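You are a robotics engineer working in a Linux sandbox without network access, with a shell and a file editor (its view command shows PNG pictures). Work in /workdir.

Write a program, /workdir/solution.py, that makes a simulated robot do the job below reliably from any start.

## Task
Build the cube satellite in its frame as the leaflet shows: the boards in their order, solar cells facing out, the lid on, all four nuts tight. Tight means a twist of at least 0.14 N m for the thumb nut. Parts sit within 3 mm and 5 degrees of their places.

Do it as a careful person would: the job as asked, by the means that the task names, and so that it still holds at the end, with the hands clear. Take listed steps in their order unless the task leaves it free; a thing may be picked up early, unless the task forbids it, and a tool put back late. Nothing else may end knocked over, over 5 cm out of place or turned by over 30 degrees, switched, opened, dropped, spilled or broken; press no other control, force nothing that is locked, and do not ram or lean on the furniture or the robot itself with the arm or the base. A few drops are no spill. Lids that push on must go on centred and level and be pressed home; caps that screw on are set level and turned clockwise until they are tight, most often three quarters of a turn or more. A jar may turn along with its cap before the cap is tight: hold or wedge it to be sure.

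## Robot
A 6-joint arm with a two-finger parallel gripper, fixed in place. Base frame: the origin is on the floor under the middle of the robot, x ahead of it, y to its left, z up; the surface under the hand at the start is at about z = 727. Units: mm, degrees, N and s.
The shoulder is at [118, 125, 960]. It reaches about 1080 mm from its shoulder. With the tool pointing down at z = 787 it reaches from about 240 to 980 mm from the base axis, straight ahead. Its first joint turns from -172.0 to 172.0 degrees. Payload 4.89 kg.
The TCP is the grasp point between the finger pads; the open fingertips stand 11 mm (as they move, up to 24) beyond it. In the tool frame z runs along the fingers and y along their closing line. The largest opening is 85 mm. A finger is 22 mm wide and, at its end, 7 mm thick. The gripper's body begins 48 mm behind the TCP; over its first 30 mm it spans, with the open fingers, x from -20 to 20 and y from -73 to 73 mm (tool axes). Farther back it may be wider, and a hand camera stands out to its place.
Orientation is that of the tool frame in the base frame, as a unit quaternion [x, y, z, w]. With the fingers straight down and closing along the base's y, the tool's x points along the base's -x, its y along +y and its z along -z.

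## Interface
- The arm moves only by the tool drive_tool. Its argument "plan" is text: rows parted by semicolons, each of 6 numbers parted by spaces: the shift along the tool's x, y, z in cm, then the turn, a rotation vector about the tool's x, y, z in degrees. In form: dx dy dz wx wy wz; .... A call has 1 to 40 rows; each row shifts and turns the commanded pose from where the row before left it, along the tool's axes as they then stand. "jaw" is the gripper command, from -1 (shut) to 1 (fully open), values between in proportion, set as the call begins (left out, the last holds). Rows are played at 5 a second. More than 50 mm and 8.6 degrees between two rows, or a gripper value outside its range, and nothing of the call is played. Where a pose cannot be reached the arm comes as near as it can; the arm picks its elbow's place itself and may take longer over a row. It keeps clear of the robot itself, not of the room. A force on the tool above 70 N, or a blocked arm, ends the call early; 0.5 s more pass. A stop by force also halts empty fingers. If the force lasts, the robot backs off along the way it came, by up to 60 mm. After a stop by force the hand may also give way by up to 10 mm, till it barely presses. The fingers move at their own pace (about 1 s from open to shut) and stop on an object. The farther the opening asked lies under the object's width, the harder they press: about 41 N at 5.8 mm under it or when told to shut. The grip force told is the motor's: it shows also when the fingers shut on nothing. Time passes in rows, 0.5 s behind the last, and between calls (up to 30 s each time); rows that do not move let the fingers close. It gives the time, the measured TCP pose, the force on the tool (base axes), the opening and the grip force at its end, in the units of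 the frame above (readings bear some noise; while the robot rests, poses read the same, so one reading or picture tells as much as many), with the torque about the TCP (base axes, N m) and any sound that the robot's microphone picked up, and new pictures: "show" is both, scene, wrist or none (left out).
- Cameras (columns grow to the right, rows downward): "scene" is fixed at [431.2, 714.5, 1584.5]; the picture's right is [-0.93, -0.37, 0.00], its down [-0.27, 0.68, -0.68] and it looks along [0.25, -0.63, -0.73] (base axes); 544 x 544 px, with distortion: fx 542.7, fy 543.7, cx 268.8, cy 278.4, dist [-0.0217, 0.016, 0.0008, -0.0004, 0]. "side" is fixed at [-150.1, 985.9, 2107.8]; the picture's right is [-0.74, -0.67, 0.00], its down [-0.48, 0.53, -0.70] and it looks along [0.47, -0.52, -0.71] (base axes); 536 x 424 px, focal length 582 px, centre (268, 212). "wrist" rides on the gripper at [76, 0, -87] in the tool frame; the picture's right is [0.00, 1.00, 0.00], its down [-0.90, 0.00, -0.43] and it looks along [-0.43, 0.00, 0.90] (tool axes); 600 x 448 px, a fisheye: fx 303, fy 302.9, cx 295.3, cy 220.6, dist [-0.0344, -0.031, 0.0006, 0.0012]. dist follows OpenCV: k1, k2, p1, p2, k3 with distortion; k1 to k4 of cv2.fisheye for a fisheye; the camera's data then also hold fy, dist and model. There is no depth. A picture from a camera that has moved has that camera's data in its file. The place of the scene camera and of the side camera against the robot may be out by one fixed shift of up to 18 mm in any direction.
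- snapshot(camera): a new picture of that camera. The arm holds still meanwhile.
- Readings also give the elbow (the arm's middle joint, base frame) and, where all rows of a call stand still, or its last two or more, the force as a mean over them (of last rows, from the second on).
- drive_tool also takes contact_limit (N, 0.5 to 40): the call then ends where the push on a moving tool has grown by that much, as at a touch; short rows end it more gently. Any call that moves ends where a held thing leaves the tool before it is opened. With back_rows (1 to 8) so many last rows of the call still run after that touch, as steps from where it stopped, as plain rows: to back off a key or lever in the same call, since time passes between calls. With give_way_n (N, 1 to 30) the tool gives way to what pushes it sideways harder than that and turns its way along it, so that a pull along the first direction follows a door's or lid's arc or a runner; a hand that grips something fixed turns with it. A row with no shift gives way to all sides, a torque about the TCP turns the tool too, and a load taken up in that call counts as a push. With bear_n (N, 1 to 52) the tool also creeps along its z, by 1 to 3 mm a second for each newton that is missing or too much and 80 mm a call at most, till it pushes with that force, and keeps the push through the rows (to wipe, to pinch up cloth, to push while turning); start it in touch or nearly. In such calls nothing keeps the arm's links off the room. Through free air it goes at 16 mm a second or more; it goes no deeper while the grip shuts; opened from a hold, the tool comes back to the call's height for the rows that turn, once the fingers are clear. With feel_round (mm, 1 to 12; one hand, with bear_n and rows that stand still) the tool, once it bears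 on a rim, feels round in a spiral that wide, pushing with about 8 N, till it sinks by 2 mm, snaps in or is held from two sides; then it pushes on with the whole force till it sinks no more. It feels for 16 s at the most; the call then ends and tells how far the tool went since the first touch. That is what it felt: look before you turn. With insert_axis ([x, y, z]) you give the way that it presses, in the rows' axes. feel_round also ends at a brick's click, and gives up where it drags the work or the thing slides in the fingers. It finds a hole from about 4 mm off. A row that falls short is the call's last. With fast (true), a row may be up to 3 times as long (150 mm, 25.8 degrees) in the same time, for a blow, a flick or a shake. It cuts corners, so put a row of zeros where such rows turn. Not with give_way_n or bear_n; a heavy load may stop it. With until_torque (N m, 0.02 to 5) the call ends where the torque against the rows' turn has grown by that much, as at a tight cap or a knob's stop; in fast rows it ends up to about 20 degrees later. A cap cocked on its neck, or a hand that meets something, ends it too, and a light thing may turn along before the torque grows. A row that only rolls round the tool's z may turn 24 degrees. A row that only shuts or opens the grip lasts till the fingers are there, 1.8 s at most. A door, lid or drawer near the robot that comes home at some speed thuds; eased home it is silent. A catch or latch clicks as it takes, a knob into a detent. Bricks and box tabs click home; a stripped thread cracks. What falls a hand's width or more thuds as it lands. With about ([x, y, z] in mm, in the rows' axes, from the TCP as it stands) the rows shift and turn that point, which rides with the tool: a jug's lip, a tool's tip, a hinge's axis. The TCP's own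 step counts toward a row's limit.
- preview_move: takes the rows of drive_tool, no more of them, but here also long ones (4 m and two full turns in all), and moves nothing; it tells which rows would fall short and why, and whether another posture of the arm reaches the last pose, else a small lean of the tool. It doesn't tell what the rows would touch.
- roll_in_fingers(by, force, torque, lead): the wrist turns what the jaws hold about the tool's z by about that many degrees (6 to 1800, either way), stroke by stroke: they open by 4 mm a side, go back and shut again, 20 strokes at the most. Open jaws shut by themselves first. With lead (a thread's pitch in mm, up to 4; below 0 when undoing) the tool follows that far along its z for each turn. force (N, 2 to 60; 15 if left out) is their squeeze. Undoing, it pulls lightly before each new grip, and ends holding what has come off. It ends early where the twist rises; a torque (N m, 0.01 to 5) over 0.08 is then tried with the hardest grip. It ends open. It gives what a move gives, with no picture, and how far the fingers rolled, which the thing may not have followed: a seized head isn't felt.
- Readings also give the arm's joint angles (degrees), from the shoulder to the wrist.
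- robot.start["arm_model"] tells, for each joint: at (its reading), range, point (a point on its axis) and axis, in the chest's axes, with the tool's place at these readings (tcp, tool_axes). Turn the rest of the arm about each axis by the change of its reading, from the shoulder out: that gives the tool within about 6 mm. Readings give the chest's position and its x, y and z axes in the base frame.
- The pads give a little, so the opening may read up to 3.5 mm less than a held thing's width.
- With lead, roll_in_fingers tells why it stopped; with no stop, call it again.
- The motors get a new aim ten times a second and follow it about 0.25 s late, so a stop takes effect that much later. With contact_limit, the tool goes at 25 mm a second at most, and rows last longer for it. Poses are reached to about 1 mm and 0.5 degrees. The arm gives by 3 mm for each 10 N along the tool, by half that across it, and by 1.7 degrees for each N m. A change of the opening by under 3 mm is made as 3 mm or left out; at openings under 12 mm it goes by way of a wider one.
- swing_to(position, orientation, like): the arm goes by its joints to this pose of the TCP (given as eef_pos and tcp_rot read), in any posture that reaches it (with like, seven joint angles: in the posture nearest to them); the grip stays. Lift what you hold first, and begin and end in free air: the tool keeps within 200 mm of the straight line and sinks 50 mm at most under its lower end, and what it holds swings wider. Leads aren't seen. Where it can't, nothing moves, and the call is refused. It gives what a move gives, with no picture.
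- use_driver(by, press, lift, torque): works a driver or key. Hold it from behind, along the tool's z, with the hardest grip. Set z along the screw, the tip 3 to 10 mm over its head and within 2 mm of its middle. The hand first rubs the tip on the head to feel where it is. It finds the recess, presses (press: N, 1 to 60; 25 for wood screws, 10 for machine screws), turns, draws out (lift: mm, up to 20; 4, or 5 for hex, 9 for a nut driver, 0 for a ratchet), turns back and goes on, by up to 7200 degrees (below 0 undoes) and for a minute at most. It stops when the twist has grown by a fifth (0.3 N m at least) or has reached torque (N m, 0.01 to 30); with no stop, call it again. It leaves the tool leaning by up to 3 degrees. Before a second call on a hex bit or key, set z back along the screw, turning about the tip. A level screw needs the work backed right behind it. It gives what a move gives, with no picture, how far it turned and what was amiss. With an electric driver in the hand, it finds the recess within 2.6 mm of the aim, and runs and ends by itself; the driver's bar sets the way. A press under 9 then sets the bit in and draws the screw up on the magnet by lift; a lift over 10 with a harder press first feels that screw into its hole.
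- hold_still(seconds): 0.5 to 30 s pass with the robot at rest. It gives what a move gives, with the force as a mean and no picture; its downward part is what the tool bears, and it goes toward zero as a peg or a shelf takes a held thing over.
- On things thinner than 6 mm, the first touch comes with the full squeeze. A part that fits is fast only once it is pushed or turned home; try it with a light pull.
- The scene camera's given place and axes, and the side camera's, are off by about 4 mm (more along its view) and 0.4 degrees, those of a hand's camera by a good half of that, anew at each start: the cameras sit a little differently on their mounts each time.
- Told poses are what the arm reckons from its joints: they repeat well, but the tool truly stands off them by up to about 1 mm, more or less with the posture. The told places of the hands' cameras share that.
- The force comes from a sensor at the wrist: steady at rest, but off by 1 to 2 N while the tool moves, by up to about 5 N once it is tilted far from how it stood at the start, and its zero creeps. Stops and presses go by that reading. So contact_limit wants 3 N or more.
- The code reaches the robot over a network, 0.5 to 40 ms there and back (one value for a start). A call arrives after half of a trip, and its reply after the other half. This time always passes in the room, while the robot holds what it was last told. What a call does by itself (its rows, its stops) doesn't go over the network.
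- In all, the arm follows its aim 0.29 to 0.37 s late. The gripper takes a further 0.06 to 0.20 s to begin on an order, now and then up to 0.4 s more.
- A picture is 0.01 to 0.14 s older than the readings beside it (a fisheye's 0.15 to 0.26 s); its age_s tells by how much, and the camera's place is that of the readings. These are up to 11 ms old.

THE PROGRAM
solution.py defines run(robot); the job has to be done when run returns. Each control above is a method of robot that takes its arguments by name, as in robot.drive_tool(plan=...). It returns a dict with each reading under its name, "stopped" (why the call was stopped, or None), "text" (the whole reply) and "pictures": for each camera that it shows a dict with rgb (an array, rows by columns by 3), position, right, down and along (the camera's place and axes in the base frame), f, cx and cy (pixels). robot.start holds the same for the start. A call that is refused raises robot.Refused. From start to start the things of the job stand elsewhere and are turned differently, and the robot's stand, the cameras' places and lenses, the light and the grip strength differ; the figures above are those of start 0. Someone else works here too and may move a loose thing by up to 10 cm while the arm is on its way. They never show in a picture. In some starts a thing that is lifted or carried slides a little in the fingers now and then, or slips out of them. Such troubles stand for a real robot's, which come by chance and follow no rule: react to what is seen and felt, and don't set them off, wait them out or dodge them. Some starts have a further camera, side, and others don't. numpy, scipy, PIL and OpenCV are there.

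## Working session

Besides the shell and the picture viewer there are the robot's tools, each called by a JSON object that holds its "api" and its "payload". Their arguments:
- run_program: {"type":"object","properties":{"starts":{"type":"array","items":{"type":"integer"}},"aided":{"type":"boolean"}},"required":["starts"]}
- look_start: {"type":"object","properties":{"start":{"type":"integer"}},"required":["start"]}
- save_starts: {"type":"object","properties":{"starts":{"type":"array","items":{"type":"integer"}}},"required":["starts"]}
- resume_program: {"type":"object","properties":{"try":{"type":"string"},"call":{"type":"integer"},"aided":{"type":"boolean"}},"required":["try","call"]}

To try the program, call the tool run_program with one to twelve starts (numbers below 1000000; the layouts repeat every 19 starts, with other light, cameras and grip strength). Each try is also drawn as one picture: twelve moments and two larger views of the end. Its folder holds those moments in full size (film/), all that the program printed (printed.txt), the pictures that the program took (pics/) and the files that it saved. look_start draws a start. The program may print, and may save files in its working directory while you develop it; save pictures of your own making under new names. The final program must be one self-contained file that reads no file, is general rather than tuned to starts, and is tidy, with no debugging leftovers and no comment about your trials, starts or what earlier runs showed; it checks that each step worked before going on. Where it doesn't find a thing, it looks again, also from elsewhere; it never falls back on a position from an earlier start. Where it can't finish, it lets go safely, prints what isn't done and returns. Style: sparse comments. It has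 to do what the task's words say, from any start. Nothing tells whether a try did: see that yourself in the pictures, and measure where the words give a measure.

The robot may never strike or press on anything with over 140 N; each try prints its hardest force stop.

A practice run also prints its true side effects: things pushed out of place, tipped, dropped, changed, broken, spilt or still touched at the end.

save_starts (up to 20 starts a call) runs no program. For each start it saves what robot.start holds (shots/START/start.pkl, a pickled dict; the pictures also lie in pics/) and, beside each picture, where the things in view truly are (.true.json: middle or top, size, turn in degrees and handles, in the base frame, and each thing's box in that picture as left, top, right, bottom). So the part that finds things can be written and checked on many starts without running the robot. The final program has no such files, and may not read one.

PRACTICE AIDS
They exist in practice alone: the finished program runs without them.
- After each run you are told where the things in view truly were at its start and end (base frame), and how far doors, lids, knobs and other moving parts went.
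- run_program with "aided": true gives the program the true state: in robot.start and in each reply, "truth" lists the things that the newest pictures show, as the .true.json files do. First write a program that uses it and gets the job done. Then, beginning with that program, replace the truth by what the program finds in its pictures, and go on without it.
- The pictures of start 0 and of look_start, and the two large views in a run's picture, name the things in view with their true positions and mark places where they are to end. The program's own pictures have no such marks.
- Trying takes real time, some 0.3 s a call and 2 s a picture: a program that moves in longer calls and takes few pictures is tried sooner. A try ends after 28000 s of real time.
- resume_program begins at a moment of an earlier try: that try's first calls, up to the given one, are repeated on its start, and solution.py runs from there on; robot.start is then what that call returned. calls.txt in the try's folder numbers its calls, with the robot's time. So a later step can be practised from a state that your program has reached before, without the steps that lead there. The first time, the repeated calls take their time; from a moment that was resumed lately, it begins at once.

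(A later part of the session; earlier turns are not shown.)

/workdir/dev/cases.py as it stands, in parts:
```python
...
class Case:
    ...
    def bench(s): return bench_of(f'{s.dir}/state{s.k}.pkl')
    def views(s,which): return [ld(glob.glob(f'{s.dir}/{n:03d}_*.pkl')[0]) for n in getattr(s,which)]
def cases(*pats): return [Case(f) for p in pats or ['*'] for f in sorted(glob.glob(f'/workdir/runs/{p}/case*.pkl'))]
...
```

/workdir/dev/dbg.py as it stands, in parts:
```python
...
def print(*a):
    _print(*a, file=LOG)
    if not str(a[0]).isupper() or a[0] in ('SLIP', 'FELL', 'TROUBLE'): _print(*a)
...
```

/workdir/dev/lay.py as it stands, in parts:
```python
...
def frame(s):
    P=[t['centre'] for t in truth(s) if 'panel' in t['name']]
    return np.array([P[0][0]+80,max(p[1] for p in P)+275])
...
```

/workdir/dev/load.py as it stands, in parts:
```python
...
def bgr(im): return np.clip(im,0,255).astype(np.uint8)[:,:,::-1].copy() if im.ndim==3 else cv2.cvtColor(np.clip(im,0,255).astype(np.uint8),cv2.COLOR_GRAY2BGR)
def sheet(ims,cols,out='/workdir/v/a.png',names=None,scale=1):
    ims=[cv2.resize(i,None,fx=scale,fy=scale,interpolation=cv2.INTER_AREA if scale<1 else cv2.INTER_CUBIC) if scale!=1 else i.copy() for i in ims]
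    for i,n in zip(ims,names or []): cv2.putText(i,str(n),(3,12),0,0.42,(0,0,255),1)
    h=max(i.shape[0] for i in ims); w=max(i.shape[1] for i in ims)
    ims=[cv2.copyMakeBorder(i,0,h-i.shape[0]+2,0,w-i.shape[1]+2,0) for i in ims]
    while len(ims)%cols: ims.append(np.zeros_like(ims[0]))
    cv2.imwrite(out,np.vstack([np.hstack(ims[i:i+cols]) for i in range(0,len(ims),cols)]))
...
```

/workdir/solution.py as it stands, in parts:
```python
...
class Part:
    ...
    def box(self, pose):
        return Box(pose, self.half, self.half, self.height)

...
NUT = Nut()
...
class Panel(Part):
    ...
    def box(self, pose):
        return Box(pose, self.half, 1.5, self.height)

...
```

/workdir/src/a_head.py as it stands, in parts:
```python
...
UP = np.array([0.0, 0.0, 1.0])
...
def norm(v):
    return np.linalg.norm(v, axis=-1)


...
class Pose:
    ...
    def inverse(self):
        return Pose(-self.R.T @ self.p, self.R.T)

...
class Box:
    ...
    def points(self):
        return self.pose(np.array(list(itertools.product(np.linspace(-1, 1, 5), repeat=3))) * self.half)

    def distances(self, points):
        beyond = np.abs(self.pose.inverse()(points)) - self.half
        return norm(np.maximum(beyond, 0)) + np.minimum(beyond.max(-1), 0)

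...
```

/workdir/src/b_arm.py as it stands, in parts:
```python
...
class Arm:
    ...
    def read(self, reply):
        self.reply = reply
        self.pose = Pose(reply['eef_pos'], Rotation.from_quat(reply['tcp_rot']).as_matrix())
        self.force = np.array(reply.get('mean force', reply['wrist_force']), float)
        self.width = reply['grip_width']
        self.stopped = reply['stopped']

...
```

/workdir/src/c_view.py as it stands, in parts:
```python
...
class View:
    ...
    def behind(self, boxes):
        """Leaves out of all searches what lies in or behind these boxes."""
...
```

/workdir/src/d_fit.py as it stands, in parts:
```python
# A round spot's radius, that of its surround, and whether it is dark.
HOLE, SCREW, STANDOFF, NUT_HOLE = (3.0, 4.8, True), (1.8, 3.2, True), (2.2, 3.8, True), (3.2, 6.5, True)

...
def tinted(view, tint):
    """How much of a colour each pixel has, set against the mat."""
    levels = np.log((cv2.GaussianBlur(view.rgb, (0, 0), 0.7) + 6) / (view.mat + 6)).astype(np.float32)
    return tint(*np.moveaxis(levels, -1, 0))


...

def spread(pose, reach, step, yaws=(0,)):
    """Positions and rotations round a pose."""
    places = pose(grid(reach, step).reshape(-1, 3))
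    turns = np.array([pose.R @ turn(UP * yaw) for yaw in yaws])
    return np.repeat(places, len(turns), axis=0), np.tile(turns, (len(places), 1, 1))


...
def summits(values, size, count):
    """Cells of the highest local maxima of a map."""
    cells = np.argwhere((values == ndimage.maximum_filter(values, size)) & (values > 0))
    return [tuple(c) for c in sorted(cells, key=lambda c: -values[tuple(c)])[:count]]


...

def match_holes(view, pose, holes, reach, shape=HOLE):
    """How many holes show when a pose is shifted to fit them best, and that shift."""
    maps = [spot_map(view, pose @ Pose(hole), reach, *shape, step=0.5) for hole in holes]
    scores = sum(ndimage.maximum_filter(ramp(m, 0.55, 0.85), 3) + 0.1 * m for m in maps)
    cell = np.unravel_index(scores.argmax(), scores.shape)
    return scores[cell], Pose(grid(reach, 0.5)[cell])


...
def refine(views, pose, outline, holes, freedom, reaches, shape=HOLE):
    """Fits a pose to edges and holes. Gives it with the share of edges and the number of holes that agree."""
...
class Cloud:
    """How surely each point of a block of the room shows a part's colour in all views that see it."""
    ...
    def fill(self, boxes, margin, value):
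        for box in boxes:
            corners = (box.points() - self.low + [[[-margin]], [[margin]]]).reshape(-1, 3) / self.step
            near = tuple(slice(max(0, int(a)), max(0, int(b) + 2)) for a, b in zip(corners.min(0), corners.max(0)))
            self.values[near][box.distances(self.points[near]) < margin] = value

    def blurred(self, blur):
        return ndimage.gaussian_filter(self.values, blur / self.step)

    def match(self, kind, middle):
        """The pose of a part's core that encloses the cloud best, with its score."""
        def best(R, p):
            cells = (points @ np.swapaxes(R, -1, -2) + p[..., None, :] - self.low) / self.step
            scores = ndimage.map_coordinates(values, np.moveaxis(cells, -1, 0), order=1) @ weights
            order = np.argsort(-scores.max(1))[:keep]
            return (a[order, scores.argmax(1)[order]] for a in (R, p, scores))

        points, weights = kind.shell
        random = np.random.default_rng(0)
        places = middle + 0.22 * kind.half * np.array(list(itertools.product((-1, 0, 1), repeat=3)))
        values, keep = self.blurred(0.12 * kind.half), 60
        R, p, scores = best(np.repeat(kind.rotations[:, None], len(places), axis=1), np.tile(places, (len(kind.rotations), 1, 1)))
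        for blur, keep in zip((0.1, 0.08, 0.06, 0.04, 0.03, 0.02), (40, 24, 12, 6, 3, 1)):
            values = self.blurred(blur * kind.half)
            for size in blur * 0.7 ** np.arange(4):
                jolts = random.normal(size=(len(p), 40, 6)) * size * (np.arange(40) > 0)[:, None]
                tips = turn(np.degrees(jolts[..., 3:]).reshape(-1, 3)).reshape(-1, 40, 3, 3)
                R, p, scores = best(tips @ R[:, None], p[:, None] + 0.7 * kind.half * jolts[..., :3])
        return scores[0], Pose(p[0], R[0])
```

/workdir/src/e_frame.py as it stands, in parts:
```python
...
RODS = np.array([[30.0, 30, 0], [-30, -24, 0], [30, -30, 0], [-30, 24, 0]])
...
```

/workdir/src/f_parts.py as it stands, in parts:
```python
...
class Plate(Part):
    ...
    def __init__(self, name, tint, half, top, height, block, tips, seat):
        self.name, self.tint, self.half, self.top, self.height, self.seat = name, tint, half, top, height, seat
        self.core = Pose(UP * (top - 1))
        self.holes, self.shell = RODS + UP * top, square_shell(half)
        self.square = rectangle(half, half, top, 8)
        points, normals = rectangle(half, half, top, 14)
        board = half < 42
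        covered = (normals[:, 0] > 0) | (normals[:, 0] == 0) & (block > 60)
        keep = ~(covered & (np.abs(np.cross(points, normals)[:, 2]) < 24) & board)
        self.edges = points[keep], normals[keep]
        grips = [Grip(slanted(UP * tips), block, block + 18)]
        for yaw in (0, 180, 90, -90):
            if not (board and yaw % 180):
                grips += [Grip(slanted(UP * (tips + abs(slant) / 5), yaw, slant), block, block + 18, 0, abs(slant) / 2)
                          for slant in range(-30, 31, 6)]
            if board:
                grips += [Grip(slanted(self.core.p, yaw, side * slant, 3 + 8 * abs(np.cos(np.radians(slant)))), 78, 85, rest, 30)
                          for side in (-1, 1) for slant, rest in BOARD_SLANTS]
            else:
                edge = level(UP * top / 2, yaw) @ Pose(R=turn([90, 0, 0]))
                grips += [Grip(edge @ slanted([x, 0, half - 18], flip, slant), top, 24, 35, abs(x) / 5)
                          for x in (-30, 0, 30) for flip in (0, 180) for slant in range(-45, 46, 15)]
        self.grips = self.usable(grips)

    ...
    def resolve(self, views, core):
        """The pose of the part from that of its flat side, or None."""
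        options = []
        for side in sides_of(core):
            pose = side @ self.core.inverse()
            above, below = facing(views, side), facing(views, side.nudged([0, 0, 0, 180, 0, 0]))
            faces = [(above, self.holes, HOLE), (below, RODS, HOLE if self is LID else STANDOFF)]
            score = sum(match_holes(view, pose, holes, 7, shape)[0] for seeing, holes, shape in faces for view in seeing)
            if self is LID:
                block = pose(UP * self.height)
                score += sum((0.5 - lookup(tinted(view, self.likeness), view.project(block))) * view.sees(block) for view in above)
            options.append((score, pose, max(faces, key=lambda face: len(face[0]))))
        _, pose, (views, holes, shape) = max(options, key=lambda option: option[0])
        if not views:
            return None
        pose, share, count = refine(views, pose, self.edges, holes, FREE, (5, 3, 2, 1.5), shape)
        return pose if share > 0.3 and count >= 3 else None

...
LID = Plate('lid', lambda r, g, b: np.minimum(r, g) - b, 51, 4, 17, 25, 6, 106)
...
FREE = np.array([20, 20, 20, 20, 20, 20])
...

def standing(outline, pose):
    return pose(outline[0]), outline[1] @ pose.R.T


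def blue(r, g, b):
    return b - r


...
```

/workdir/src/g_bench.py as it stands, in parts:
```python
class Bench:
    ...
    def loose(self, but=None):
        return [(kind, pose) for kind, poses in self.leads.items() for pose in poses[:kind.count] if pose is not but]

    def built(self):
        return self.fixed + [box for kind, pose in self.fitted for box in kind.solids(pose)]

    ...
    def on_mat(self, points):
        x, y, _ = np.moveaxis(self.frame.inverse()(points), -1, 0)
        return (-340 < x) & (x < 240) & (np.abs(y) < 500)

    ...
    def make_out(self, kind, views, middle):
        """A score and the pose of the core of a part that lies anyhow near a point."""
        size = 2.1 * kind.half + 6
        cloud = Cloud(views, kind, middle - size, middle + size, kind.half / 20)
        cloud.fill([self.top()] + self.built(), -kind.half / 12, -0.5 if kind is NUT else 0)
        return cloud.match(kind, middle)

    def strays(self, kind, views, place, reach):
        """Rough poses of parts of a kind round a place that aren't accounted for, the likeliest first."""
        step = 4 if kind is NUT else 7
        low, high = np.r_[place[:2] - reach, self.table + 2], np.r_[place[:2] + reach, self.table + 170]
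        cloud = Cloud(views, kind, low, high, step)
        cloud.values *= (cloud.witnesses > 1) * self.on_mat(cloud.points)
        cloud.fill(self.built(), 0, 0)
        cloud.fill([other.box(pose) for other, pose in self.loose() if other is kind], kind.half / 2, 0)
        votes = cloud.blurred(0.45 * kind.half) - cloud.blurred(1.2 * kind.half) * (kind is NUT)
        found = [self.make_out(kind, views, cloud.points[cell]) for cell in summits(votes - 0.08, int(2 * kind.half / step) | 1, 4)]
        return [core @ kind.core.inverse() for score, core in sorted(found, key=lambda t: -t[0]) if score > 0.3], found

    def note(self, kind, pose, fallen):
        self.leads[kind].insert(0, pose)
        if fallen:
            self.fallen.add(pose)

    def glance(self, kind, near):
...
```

View /workdir/v/a.png

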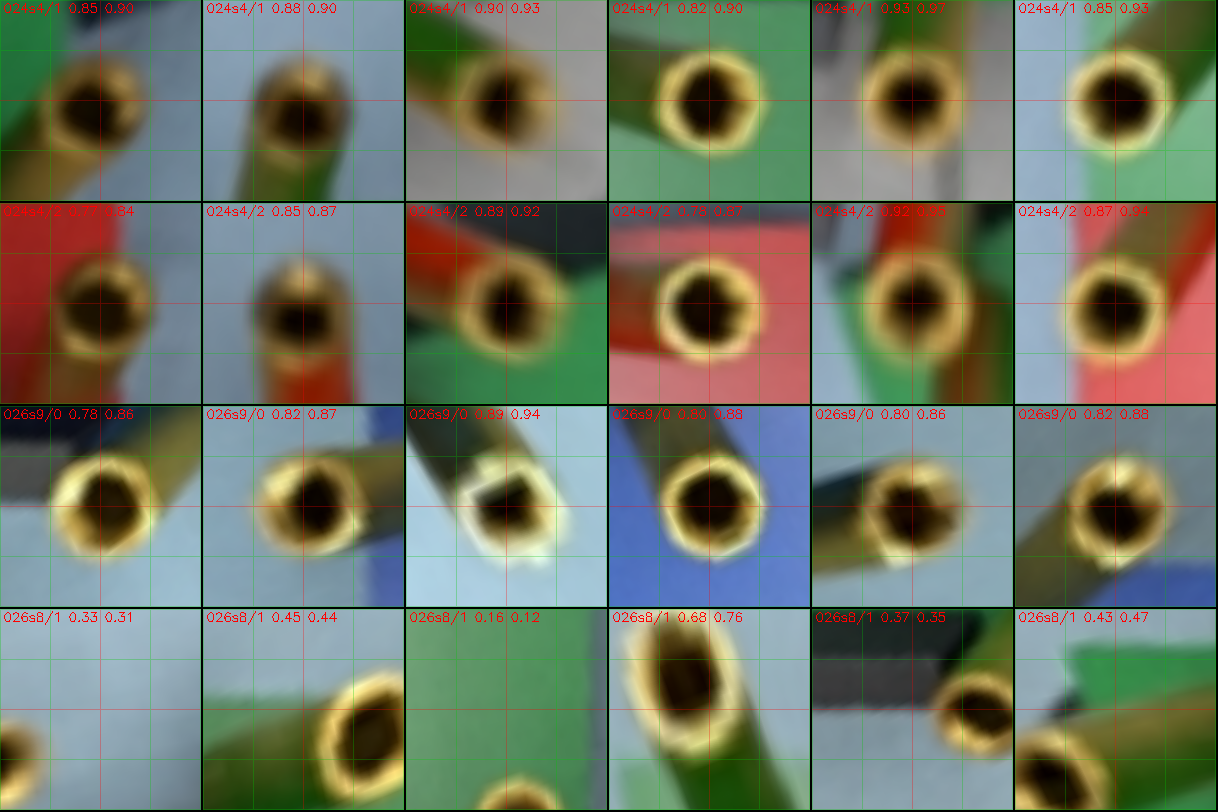

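```bash
cd /workdir && python3 - <<'E'
p='src/f_parts.py'; s=open(p).read()
s=s.replace('''        self.core = Pose(UP * (top - 1))
''','''        self.thickness = min(top, 4 if half > 42 else 2)
        self.core = Pose(UP * (top - self.thickness / 2))
''').replace("min(top, 4 if half > 42 else 2)","4 if half > 42 else 2")
s=s.replace('''            faces = [(above, self.holes, HOLE), (below, RODS, HOLE if self is LID else STANDOFF)]
            score = sum(match_holes(view, pose, holes, 7, shape)[0] for seeing, holes, shape in faces for view in seeing)
''','''            faces = [(above, self.holes, 0), (below, RODS, self.thickness)]
            score = sum(match_holes(view, pose, holes, 7)[0] for seeing, holes, _ in faces for view in seeing)
''').replace("(views, holes, shape) = max","(views, holes, depth) = max").replace("refine(views, pose, self.edges, holes, FREE, (5, 3, 2, 1.5), shape)","refine(views, pose, placed(self.edges, Pose(-UP * depth)), holes, FREE, (5, 3, 2, 1.5))")
old=s[s.index("def standing("):s.index("def blue(")]
s=s.replace(old,'').replace("standing(","placed(")
open(p,'w').write(s)
p='src/d_fit.py'; s=open(p).read()
s=s.replace("HOLE, SCREW, STANDOFF, NUT_HOLE = (3.0, 4.8, True), (1.8, 3.2, True), (2.2, 3.8, True), (3.2, 6.5, True)","HOLE, SCREW, NUT_HOLE = (3.0, 4.8, True), (1.8, 3.2, True), (3.2, 6.5, True)")
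s=s.replace("holes, reach, shape=HOLE):\n    \"\"\"How many","holes, reach):\n    \"\"\"How many").replace("reach, *shape, step=0.5)","reach, *HOLE, step=0.5)")
s=s.replace('''def spread(''','''def placed(outline, pose):
    return pose(outline[0]), outline[1] @ pose.R.T


def spread(''')
open(p,'w').write(s)
E
cd dev; python3 t12.py board '02*' & python3 t12.py lid '02*' > /tmp/a; wait; cat /tmp/a
```

```text
024s1/2 radio board 0.71 [0.7 0.  0.3] tilt 0/0 dyaw 0 face 0 1.2
024s4/1 computer board 0.58 [ 0.5 -0.  -0.8] tilt 180/180 dyaw 0 face 180 1.1
024s4/2 radio board 0.68 [ 0.7  0.1 -0.5] tilt 180/180 dyaw -1 face 180 1.1
026s1/2 radio board 0.7 [ 0.5  0.6 -0.4] tilt 9/10 dyaw -0 face 9 1.2
026s10/0 battery board 0.62 [ 0.3  0.6 -2.6] tilt 180/180 dyaw -0 face 180 1.2
026s10/1 computer board 0.65 [ 0.2  0.6 -1.5] tilt 172/172 dyaw 0 face 172 1.2
026s10/2 radio board 0.68 [ 0.8  1.3 -1.4] tilt 180/180 dyaw 0 face 180 1.2
026s4/1 computer board 0.5 [ 0.9 -0.1 -0.9] tilt 10/10 dyaw 0 face 10 1.2
026s4/2 radio board 0.64 [ 0.3  0.6 -0.4] tilt 180/180 dyaw -0 face 180 1.1
026s5/2 radio board 0.72 [-0.1 -0.4  0.3] tilt 0/0 dyaw 0 face 0 1.2
026s6/2 radio board 0.57 [-1.  -0.  -0.9] tilt 42/43 dyaw 1 face 42 1.0
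026s8/1 computer board 0.51 [-0.7  0.6 -1. ] tilt 171/171 dyaw -0 face 171 1.1
026s8/2 radio board 0.62 [ 0.   1.1 -1. ] tilt 158/157 dyaw 0 face 158 1.2
026s9/0 battery board 0.62 [ 0.5  0.3 -0.4] tilt 180/180 dyaw 0 face 180 1.1
026s9/1 computer board 0.63 [ 1.1 -0.8 -0. ] tilt 180/180 dyaw 0 face 180 1.2
026s9/2 radio board 0.71 [0.4 0.3 0.8] tilt 0/0 dyaw -1 face 0 1.2
028s7/0 battery board 0.83 [0.5 0.4 0.5] tilt 0/0 dyaw 0 face 0 1.1
027s1/7 lid 0.71 [0.2 0.1 0.7] tilt 173/174 dyaw 0 face 173 0.8
027s4/7 lid 0.61 [ 0.6  0.1 -0.3] tilt 9/9 dyaw -0 face 9 1.1
027s5/7 lid 0.84 [-0.3 -0.3 -0.9] tilt 4/4 dyaw -0 face 4 1.2
027s6/7 lid 0.85 [ 0.1 -0.3 -0.2] tilt 180/180 dyaw 0 face 180 1.2
027s7/7 lid 0.81 [0.5 0.7 0.8] tilt 9/9 dyaw 0 face 9 1.2
027s8/7 lid 0.57 [-0.6  0.4 -0.9] tilt 9/9 dyaw -1 face 9 1.2
```

```bash
cd /workdir/dev && cat > t14.py <<'E'
from t12 import *
for c in cases(*sys.argv[2:]):
    if not any(a in c.kind.name for a in sys.argv[1].split(',')): continue
    vs=c.views('wide'); b=c.bench()
    for v in vs: v.behind(b.built())
    t1=time.time()
    _,found=b.strays(c.kind,vs,c.place,280)
    print(c.name,c.kind.name,len(vs),'d',round(norm((c.centre-c.place)[:2])),' | '.join(f"{s:.2f} {norm(p.p-c.centre):.0f} {(p.p-b.frame.p).round() if norm(p.p-c.centre)>15 else ''}" for s,p in found),round(time.time()-t1,1))
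E
python3 t14.py board,lid '02*' & python3 t14.py panel,nut '02*' > /tmp/a; wait; cat /tmp/a
```

```text
024s1/2 radio board 4 d 30 0.73 2  1.0
024s4/1 computer board 4 d 56 0.52 8  0.9
024s4/2 radio board 4 d 118 0.68 8  0.9
026s1/2 radio board 4 d 9 0.73 6  0.9
026s10/0 battery board 4 d 226 0.61 5  | 0.25 360 [116.  57.  84.] | 0.09 193 [-319.  374.   72.] 2.4
026s10/1 computer board 4 d 106 0.39 8  0.9
026s10/2 radio board 4 d 65 0.66 5  0.9
026s4/1 computer board 4 d 41 0.35 2  1.0
026s4/2 radio board 4 d 192 0.68 7  | 0.26 171 [-97. 292. 150.] 1.7
026s5/2 radio board 4 d 10 0.76 3  0.9
026s6/2 radio board 4 d 11 0.60 2  0.9
026s7/2 radio board 4 d 444  0.2
026s8/1 computer board 4 d 166 0.49 10  1.0
026s8/2 radio board 4 d 134 0.69 12  0.9
026s9/0 battery board 4 d 196 0.61 5  | 0.41 467 [ -72. -218.   86.] | 0.21 384 [126. -27.  85.] | 0.12 212 [-314.  357.   66.] 3.2
026s9/1 computer board 4 d 126 0.49 8  1.0
026s9/2 radio board 4 d 45 0.72 7  0.9
027s1/7 lid 4 d 118 0.30 54 [  23. -158.   51.] | 0.24 135 [ 136. -103.   93.] | 0.50 7  2.4
027s4/7 lid 4 d 98 0.81 7  | 0.25 258 [ 111. -140.   58.] | 0.34 305 [-324.  170.   26.] | 0.18 262 [-233.  138.  145.] 3.0
027s5/7 lid 4 d 70 0.84 8  | 0.26 145 [155. -75.  75.] | 0.44 446 [-318.  104.   25.] 2.4
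027s6/7 lid 4 d 112 0.85 5  | 0.45 445 [-318.  147.   32.] | 0.27 129 [ 105. -210.   56.] 2.4
027s7/7 lid 4 d 2 0.84 7  | 0.20 263 [-322.  246.   43.] | 0.24 349 [ 144. -133.  102.] | 0.29 398 [ 120. -235.   55.] 3.2
027s8/7 lid 4 d 48 0.57 7  | 0.18 299 [-317.  165.   31.] | 0.11 238 [-242.  123.  114.] | 0.29 288 [ 119. -210.   91.] 3.2
028s7/0 battery board 4 d 6 0.83 3  | 0.18 335 [-202.  423.  148.] 1.7
024s1/3 solar panel 4 d 153 0.47 197 [ 149. -247.  171.] | 0.77 2  | 0.56 355 [147. 134. 130.] | 0.55 302 [161.  64. 139.] 3.3
024s1/4 solar panel 4 d 7 0.45 245 [ 121. -205.  179.] | 0.57 191 [160.  63. 137.] | 0.54 206 [148. 113. 124.] | 0.42 304 [-288. -143.   96.] 3.2
024s4/3 solar panel 4 d 140 0.37 179 [  67. -380.  119.] | 0.84 1  | 0.53 284 [160. -36. 139.] | 0.43 298 [-206. -417.   61.] 3.2
024s4/4 solar panel 4 d 15 0.44 247 [ 122. -206.  182.] | 0.55 160 [149.  59. 124.] | 0.69 267 [  33. -249.    3.] | 0.57 3  3.2
027s1/4 solar panel 4 d 89 0.40 238 [  51. -418.  125.] | 0.85 0  | 0.42 233 [ 182. -168.  169.] | 0.40 417 [-314. -436.  105.] 3.3
027s1/6 solar panel 4 d 27 0.43 427 [-335. -310.   52.] | 0.45 268 [  91. -223.  181.] | 0.57 220 [161.  61. 137.] | 0.59 227 [144. 118. 123.] 3.3
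027s4/4 solar panel 4 d 513 0.44 1107 [ 133. -253.  166.] | 0.53 1084 [140.  61. 114.] | 0.43 900 [-194. -307.  103.] | 0.47 803 [-332. -306.   43.] 3.3
027s4/5 solar panel 4 d 78 0.86 1  | 0.42 282 [ 123. -298.  180.] | 0.55 293 [158.  22. 139.] | 0.54 299 [151.  51. 121.] 3.1
027s4/6 solar panel 4 d 36 0.39 311 [ -22. -429.   79.] | 0.46 436 [-358. -406.   29.] | 0.64 15  | 0.44 239 [127. -38. 168.] 3.3
027s5/6 solar panel 4 d 102 0.42 367 [  59. -459.   51.] | 0.47 346 [ -17. -473.   39.] | 0.40 348 [ 186. -150.  152.] | 0.85 1  3.3
027s6/6 solar panel 4 d 98 0.84 1  | 0.59 306 [143.  31. 125.] | 0.44 397 [ 114. -263.  158.] | 0.52 256 [-347. -145.   40.] 3.3
027s7/5 solar panel 4 d 4 0.39 311 [  86. -371.  137.] | 0.80 2  | 0.59 244 [183. -16. 123.] | 0.58 239 [186. -75. 137.] 3.5
027s7/6 solar panel 4 d 29 0.41 271 [  13. -455.   45.] | 0.75 2  | 0.47 223 [ 126. -159.  168.] | 0.40 341 [-294. -401.   78.] 3.4
027s8/5 solar panel 4 d 50 0.83 2  | 0.46 268 [ 158. -268.  158.] | 0.53 338 [-313. -243.   82.] | 0.53 240 [138.  29. 116.] 3.7
027s8/6 solar panel 4 d 11 0.47 408 [-343. -267.   45.] | 0.78 178 [  -7. -125.    5.] | 0.51 184 [136.  32. 133.] | 0.45 262 [ 111. -202.  179.] 3.0
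028s4/8 thumb nut 4 d 4 0.61 5  | 0.41 248 [170.  52. 113.] | 0.57 54 [-56. -23.  18.] | 0.38 299 [-337.  -29.  114.] 5.9
028s4/9 thumb nut 4 d 33 0.68 4  | 0.61 67 [-56.  32.  18.] | 0.37 217 [-331.   65.   29.] | 0.55 105 [-56. -24.  18.] 5.8
028s5/8 thumb nut 4 d 1 0.72 1  | 0.36 245 [178. 138. 112.] | 0.28 189 [130. -45.  39.] | 0.26 184 [130.  56.  43.] 5.7
028s5/9 thumb nut 4 d 1 0.72 163 [-31.   9. 121.] | 0.68 1  | 0.27 294 [134.  55.  48.] | 0.61 130 [ -98. -138.   18.] 5.2
028s6/8 thumb nut 4 d 1 0.71 2  | 0.35 291 [ 118. -106.   44.] | 0.31 306 [139. -99.  66.] | 0.27 292 [140. -71.  73.] 5.3
028s6/9 thumb nut 4 d 1 0.43 279 [168. -20. 111.] | 0.62 128 [-96.  89.  10.] | 0.61 1  | 0.36 226 [123. -99.  44.] 6.1
028s8/10 thumb nut 4 d 1 0.71 2  | 0.39 189 [148. -25. 114.] | 0.37 197 [ 107. -106.   46.] | 0.33 186 [114. -76.  51.] 7.1
028s8/11 thumb nut 4 d 1 0.57 4  | 0.34 195 [145. -24. 116.] | 0.36 210 [ 112. -105.   47.] | 0.32 183 [110. -73.  48.] 6.6
028s8/8 thumb nut 4 d 1 0.38 282 [149. -21. 115.] | 0.67 2  | 0.41 204 [ 106. -107.   44.] | 0.30 246 [-339.  -80.   23.] 5.8
028s8/9 thumb nut 4 d 69 0.70 1  | 0.38 278 [150. -25. 113.] | 0.37 243 [ 112. -111.   47.] | 0.32 236 [116. -73.  54.] 6.2
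```

```bash
cd /workdir && python3 - <<'E'
p='src/g_bench.py'; s=open(p).read()
old=s[s.index('    def strays('):s.index('    def note(')]
new='''    def strays(self, kind, views, place, reach):
        """Rough poses of parts of a kind round a place that aren't accounted for, the likeliest first."""
        step = 4 if kind is NUT else 7
        cloud = Cloud(views, kind, np.r_[place[:2] - reach, self.table - 2 * step], np.r_[place[:2] + reach, self.table + 180], step)
        cloud.values *= cloud.witnesses > 1
        cloud.fill(self.built(), 0, 0)
        cloud.fill([other.box(pose) for other, pose in self.loose() if other is kind], kind.half / 2, 0)
        votes = cloud.blurred(0.4 * kind.half) - cloud.blurred(kind.half) - 0.04
        height = cloud.points[..., 2] - self.table
        supported = height < 20 + kind.half
        for middle, radius in ((self.frame.p, 65), (self.rack.p, 60)):
            supported |= norm((cloud.points - middle)[..., :2]) < radius + kind.half
        votes *= supported * (height > 0) * self.on_mat(cloud.points)
        found = [self.make_out(kind, views, cloud.points[cell]) for cell in summits(votes, int(2 * kind.half / step) | 1, 6)]
        return [core @ kind.core.inverse() for score, core in sorted(found, key=lambda t: -t[0]) if score > 0.3], found

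'''
s=s.replace(old,new); open(p,'w').write(s)
E
cd dev; python3 t14.py board,lid '02*' & python3 t14.py panel,nut '02*' > /tmp/a; wait; cat /tmp/a
```

```text
024s1/2 radio board 4 d 30 0.72 7  1.0
024s4/1 computer board 4 d 56 0.51 10  0.9
024s4/2 radio board 4 d 118 0.68 9  0.9
026s1/2 radio board 4 d 9 0.73 7  1.0
026s10/0 battery board 4 d 226 0.61 4  | 0.24 365 [116.  47.  75.] 1.8
026s10/1 computer board 4 d 106 0.34 16 [-129.   -9.   24.] 1.0
026s10/2 radio board 4 d 65 0.66 5  1.0
026s4/1 computer board 4 d 41 0.23 26 [77. 76. 35.] 1.0
026s4/2 radio board 4 d 192 0.68 6  1.0
026s5/2 radio board 4 d 10 0.76 3  1.0
026s6/2 radio board 4 d 11 0.60 2  1.0
026s7/2 radio board 4 d 444  0.2
026s8/1 computer board 4 d 166 0.48 10  1.0
026s8/2 radio board 4 d 134 0.69 13  1.0
026s9/0 battery board 4 d 196 0.61 5  | 0.20 368 [112. -25.  37.] | 0.11 214 [-303.  381.   41.] | 0.18 346 [-90. -67. 174.] 3.3
026s9/1 computer board 4 d 126 0.50 16 [  15. -124.   31.] 1.0
026s9/2 radio board 4 d 45 0.72 7  | 0.72 7  2.0
027s1/7 lid 4 d 118 0.28 131 [153. -92.  44.] | 0.30 54 [  23. -158.   51.] | 0.38 432 [-356.  -44.   49.] 2.9
027s4/7 lid 4 d 98 0.81 8  | 0.29 273 [ 132. -129.   44.] | 0.35 306 [-326.  170.   24.] | 0.35 251 [-377.  -18.   43.] | 0.17 305 [170. -45.  46.] 4.5
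027s5/7 lid 4 d 70 0.84 7  | 0.26 169 [157. -37.  73.] | 0.44 446 [-318.  104.   25.] | 0.18 236 [175.  44.  45.] 4.0
027s6/7 lid 4 d 112 0.85 5  | 0.45 444 [-317.  147.   33.] | 0.27 129 [ 105. -210.   56.] | 0.16 185 [ 164. -113.   45.] 3.7
027s7/7 lid 4 d 2 0.83 6  | 0.20 264 [-323.  246.   43.] | 0.28 392 [ 127. -220.   66.] | 0.22 327 [151. -98.  72.] 3.7
027s8/7 lid 4 d 48 0.57 6  | 0.28 286 [ 117. -208.   91.] | 0.22 333 [-351.  176.   54.] | 0.20 232 [112. -64.  80.] 3.1
028s7/0 battery board 4 d 6 0.83 2  | 0.19 286 [-62.   3. 186.] 1.6
024s1/3 solar panel 4 d 153 0.78 1  | 0.40 300 [-185. -307.  108.] | 0.28 253 [-143.  -56.   45.] | 0.41 334 [143. 126.  88.] | 0.54 190 [140. -17.  45.] | 0.47 248 [136.  47.  43.] 5.0
024s1/4 solar panel 4 d 7 0.69 222 [  69. -188.    3.] | 0.70 1  | 0.42 320 [-196. -277.  112.] | 0.47 348 [-321. -161.   43.] | 0.45 302 [  30. -312.  110.] | 0.42 408 [-319. -276.   52.] 5.0
024s4/3 solar panel 4 d 140 0.84 1  | 0.42 184 [  10. -402.  103.] | 0.43 300 [-211. -413.   63.] | 0.40 262 [-15.   2.  55.] | 0.45 349 [123.  83.  57.] | 0.45 329 [139.  56.  61.] 4.9
024s4/4 solar panel 4 d 15 0.70 268 [  33. -249.    3.] | 0.59 3  | 0.42 320 [-171. -271.  111.] | 0.49 431 [-334. -268.   53.] | 0.48 172 [140. 100.  86.] | 0.45 153 [132.  66.  60.] 5.2
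027s1/4 solar panel 4 d 89 0.85 1  | 0.43 405 [-363. -326.   37.] | 0.46 419 [-312. -462.   41.] | 0.49 231 [139. -18.  45.] | 0.41 294 [-110. -446.  127.] | 0.50 259 [ 125. -452.   32.] 5.3
027s1/6 solar panel 4 d 27 0.70 257 [  25. -216.    5.] | 0.63 3  | 0.44 431 [-340. -306.   33.] | 0.47 352 [-341. -178.   42.] | 0.41 343 [ -18. -343.  102.] | 0.44 212 [114. 118.  61.] 5.7
027s4/4 solar panel 4 d 513 0.43 900 [-195. -307.  103.] | 0.48 802 [-337. -304.   44.] | 0.47 1062 [126. 109.  83.] | 0.46 1015 [129.  12.  44.] | 0.38 773 [-330. -178.   28.] | 0.54 1006 [127. -51.  44.] 6.0
027s4/5 solar panel 4 d 78 0.86 1  | 0.43 275 [-204. -347.   90.] | 0.41 248 [  23. -370.   98.] | 0.48 314 [127. 107.  83.] | 0.47 352 [-317. -358.   33.] | 0.44 281 [138.  63.  61.] 5.9
027s4/6 solar panel 4 d 36 0.58 11  | 0.44 295 [ -52. -406.   97.] | 0.45 409 [-283. -438.   54.] | 0.46 358 [ 132. -447.   35.] | 0.51 249 [128.  47. 100.] | 0.45 315 [-309. -257.   36.] 5.2
027s5/6 solar panel 4 d 102 0.85 2  | 0.41 271 [-177. -357.  183.] | 0.47 246 [-333. -293.   39.] | 0.37 343 [-331. -427.   56.] | 0.48 393 [ 124. -444.   34.] | 0.46 347 [ 209. -107.   41.] 5.3
027s6/6 solar panel 4 d 98 0.84 1  | 0.52 255 [-346. -145.   40.] | 0.41 295 [-308. -238.   30.] | 0.49 280 [128.  33.  87.] | 0.38 353 [ -30. -315.  113.] | 0.55 289 [ 120. -116.   43.] 4.9
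027s7/5 solar panel 4 d 4 0.80 2  | 0.38 293 [   6. -388.   87.] | 0.40 412 [-316. -383.   38.] | 0.45 315 [-314. -196.   32.] | 0.46 211 [160.   4.  57.] | 0.54 166 [ 145. -145.   44.] 5.2
027s7/6 solar panel 4 d 29 0.75 2  | 0.75 88 [ -11. -106.    9.] | 0.40 375 [-320. -429.   56.] | 0.51 275 [-130. -447.   29.] | 0.50 335 [ 168. -456.   25.] | 0.47 296 [-323. -255.   30.] 5.0
027s8/5 solar panel 4 d 50 0.83 2  | 0.44 305 [-154. -382.   73.] | 0.46 263 [-170. -264.  154.] | 0.44 193 [116.   8.  70.] | 0.49 205 [118.   2. 103.] | 0.44 377 [-324. -326.   39.] 4.8
027s8/6 solar panel 4 d 11 0.76 178 [  -7. -124.    5.] | 0.66 0  | 0.50 292 [-321.  -41.   35.] | 0.51 408 [-333. -274.   31.] | 0.52 371 [-343. -204.   40.] | 0.46 298 [-327.   34.   32.] 4.6
028s4/8 thumb nut 4 d 4 0.54 63 [-56. -33.  18.] | 0.61 5  | 0.45 29 [-70.  23.  47.] | 0.29 290 [ 123. -196.   19.] | 0.40 281 [-339.   59.   10.] | 0.31 216 [ 111. -102.   26.] 8.4
028s4/9 thumb nut 4 d 33 0.68 4  | 0.61 66 [-56.  34.  18.] | 0.54 111 [-56. -31.  18.] | 0.46 64 [-61.  32.  25.] | 0.43 229 [-340.  105.   11.] | 0.37 218 [-333.   63.   24.] 8.4
028s5/8 thumb nut 4 d 1 0.72 1  | 0.60 157 [-145.  -19.   18.] | 0.58 193 [ -98. -138.   18.] | 0.19 224 [ 125. -106.   10.] | 0.17 176 [117.  -8.  26.] | 0.27 332 [-262.  223.   18.] 8.5
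028s5/9 thumb nut 4 d 1 0.72 163 [-31.   9. 121.] | 0.68 1  | 0.61 130 [ -98. -138.   18.] | 0.31 201 [-341.  -76.    7.] | 0.31 201 [-341.  -76.    7.] | 0.19 289 [ 127. -105.   23.] 8.2
028s6/8 thumb nut 4 d 1 0.71 1  | 0.36 335 [ 110. -175.   28.] | 0.31 257 [-341.   10.   10.] | 0.32 78 [-48.  29.  22.] | 0.58 141 [-130.  -47.   17.] | 0.53 218 [-16. 292.  17.] 8.1
028s6/9 thumb nut 4 d 1 0.63 128 [-96.  89.  10.] | 0.62 1  | 0.32 236 [ 103. -171.   24.] | 0.30 293 [ 107. -254.   24.] | 0.28 118 [ 25. -50.  20.] | 0.30 47 [-48. -29.  22.] 8.1
028s8/10 thumb nut 4 d 1 0.71 2  | 0.29 240 [  93. -175.   26.] | 0.59 166 [ -96. -115.   19.] | 0.32 332 [ 112. -272.   13.] | 0.37 104 [-47. -29.  23.] | 0.37 128 [ 31. -46.  26.] 9.9
028s8/11 thumb nut 4 d 1 0.58 4  | 0.29 271 [  98. -179.   30.] | 0.27 118 [95. -1. 24.] | 0.52 215 [ -96. -114.   19.] | 0.32 108 [-48. -19.  26.] | 0.34 71 [-48.  28.  24.] 8.7
028s8/8 thumb nut 4 d 1 0.67 2  | 0.28 196 [  91. -175.   24.] | 0.23 255 [ 106. -272.   22.] | 0.33 117 [  0. -49.  25.] | 0.38 142 [ 29. -48.  25.] | 0.30 246 [-338.  -80.   24.] 9.0
028s8/9 thumb nut 4 d 69 0.71 1  | 0.29 339 [ 111. -272.   20.] | 0.36 66 [-47. -31.  26.] | 0.56 68 [-138.   48.   17.] | 0.31 74 [-49.  29.  25.] | 0.37 144 [ 31. -46.  26.] 8.5
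```

```bash
cd /workdir && python3 - <<'E'
p='src/d_fit.py'; s=open(p).read()
s=s.replace("itertools.product((-1, 0, 1), repeat=3)","itertools.product(range(-2, 3), repeat=3)").replace("middle + 0.22 *","middle + 0.24 *")
open(p,'w').write(s)
p='src/g_bench.py'; s=open(p).read()
s=s.replace("size = 2.1 * kind.half + 6","size = 2.2 * kind.half + 6")
s=s.replace('''        cloud.fill([other.box(pose) for other, pose in self.loose() if other is kind], kind.half / 2, 0)
''','''        known = [kind.box(pose) for other, pose in self.loose() if other is kind]
        cloud.fill(known, kind.half / 2, 0)
''')
s=s.replace('''        return [core @ kind.core.inverse() for score, core in sorted''','''        found = [(score, core) for score, core in found if all(box.distances(core.p) > 4 for box in known)]
        return [core @ kind.core.inverse() for score, core in sorted''')
open(p,'w').write(s)
E
cd dev; sed -i 's/for s,p in found)/for s,p in sorted(found,key=lambda t:-t[0])[:3])/' t14.py; python3 t14.py board,lid '02*' & python3 t14.py nut '02*' > /tmp/a; wait; cat /tmp/a; python3 - <<'E'
from cases import *
c=[c for c in cases('027_start1') if c.k=='7'][0]
vs=c.views('wide'); b=c.bench()
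sheet([bgr(v.rgb) for v in vs]+[bgr(tinted(v,LID.likeness)*255) for v in vs],4,scale=0.6)
E
```

```text
024s1/2 radio board 4 d 30 0.72 7  1.5
024s4/1 computer board 4 d 56 0.51 10  1.4
024s4/2 radio board 4 d 118 0.68 8  1.5
026s1/2 radio board 4 d 9 0.73 6  1.6
026s10/0 battery board 4 d 226 0.61 4  | 0.24 364 [117.  51.  80.] 2.7
026s10/1 computer board 4 d 106 0.39 8  1.5
026s10/2 radio board 4 d 65 0.66 4  1.5
026s4/1 computer board 4 d 41 0.35 2  1.5
026s4/2 radio board 4 d 192 0.68 8  1.3
026s5/2 radio board 4 d 10 0.76 4  1.4
026s6/2 radio board 4 d 11 0.60 3  1.5
026s7/2 radio board 4 d 444  0.2
026s8/1 computer board 4 d 166 0.48 10  1.4
026s8/2 radio board 4 d 134 0.69 13  1.4
026s9/0 battery board 4 d 196 0.61 5  | 0.20 369 [113. -26.  37.] | 0.18 345 [-90. -67. 174.] 4.6
026s9/1 computer board 4 d 126 0.50 16 [  14. -123.   31.] 1.2
026s9/2 radio board 4 d 45 0.72 7  | 0.72 8  2.3
027s1/7 lid 4 d 118 0.50 7  | 0.45 449 [-372.  -37.   45.] | 0.27 114 [ 156. -131.   43.] 3.2
027s4/7 lid 4 d 98 0.81 8  | 0.45 263 [-389.  -14.   40.] | 0.34 307 [-327.  170.   24.] 5.7
027s5/7 lid 4 d 70 0.84 7  | 0.44 447 [-319.  104.   25.] | 0.29 149 [139. -37.  43.] 4.5
027s6/7 lid 4 d 112 0.85 5  | 0.45 444 [-317.  147.   33.] | 0.28 145 [ 124. -215.   44.] 4.5
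027s7/7 lid 4 d 2 0.83 6  | 0.31 400 [ 122. -236.   52.] | 0.25 349 [ 143. -135.   97.] 4.7
027s8/7 lid 4 d 48 0.57 6  | 0.31 283 [ 110. -209.   98.] | 0.25 342 [-387.  143.   75.] 4.4
028s7/0 battery board 4 d 6 0.83 2  | 0.26 281 [-60.  -2. 170.] 2.5
028s4/8 thumb nut 4 d 4 0.61 5  | 0.55 56 [-56. -26.  18.] | 0.45 27 [-70.  23.  46.] 11.5
028s4/9 thumb nut 4 d 33 0.68 4  | 0.60 67 [-56.  32.  18.] | 0.56 104 [-56. -23.  18.] 11.8
028s5/8 thumb nut 4 d 1 0.72 2  | 0.19 227 [ 129. -106.    7.] | 0.18 177 [113. -12.  21.] 10.1
028s5/9 thumb nut 4 d 1 0.72 163 [-31.   9. 121.] | 0.68 1  | 0.31 201 [-341.  -76.    7.] 10.6
028s6/8 thumb nut 4 d 1 0.71 1  | 0.36 335 [ 110. -175.   28.] | 0.32 78 [-48.  29.  22.] 11.1
028s6/9 thumb nut 4 d 1 0.62 128 [-96.  89.  10.] | 0.61 1  | 0.32 244 [ 110. -176.   27.] 10.8
028s8/10 thumb nut 4 d 1 0.71 2  | 0.38 102 [-47. -31.  26.] | 0.37 128 [ 30. -46.  26.] 9.5
028s8/11 thumb nut 4 d 1 0.58 4  | 0.36 69 [-47.  31.  26.] | 0.35 116 [-47. -29.  24.] 11.1
028s8/8 thumb nut 4 d 1 0.67 2  | 0.38 142 [ 29. -48.  25.] | 0.33 117 [  0. -49.  25.] 11.2
028s8/9 thumb nut 4 d 69 0.71 1  | 0.37 66 [-47. -31.  26.] | 0.36 144 [ 31. -47.  26.] 10.4
```

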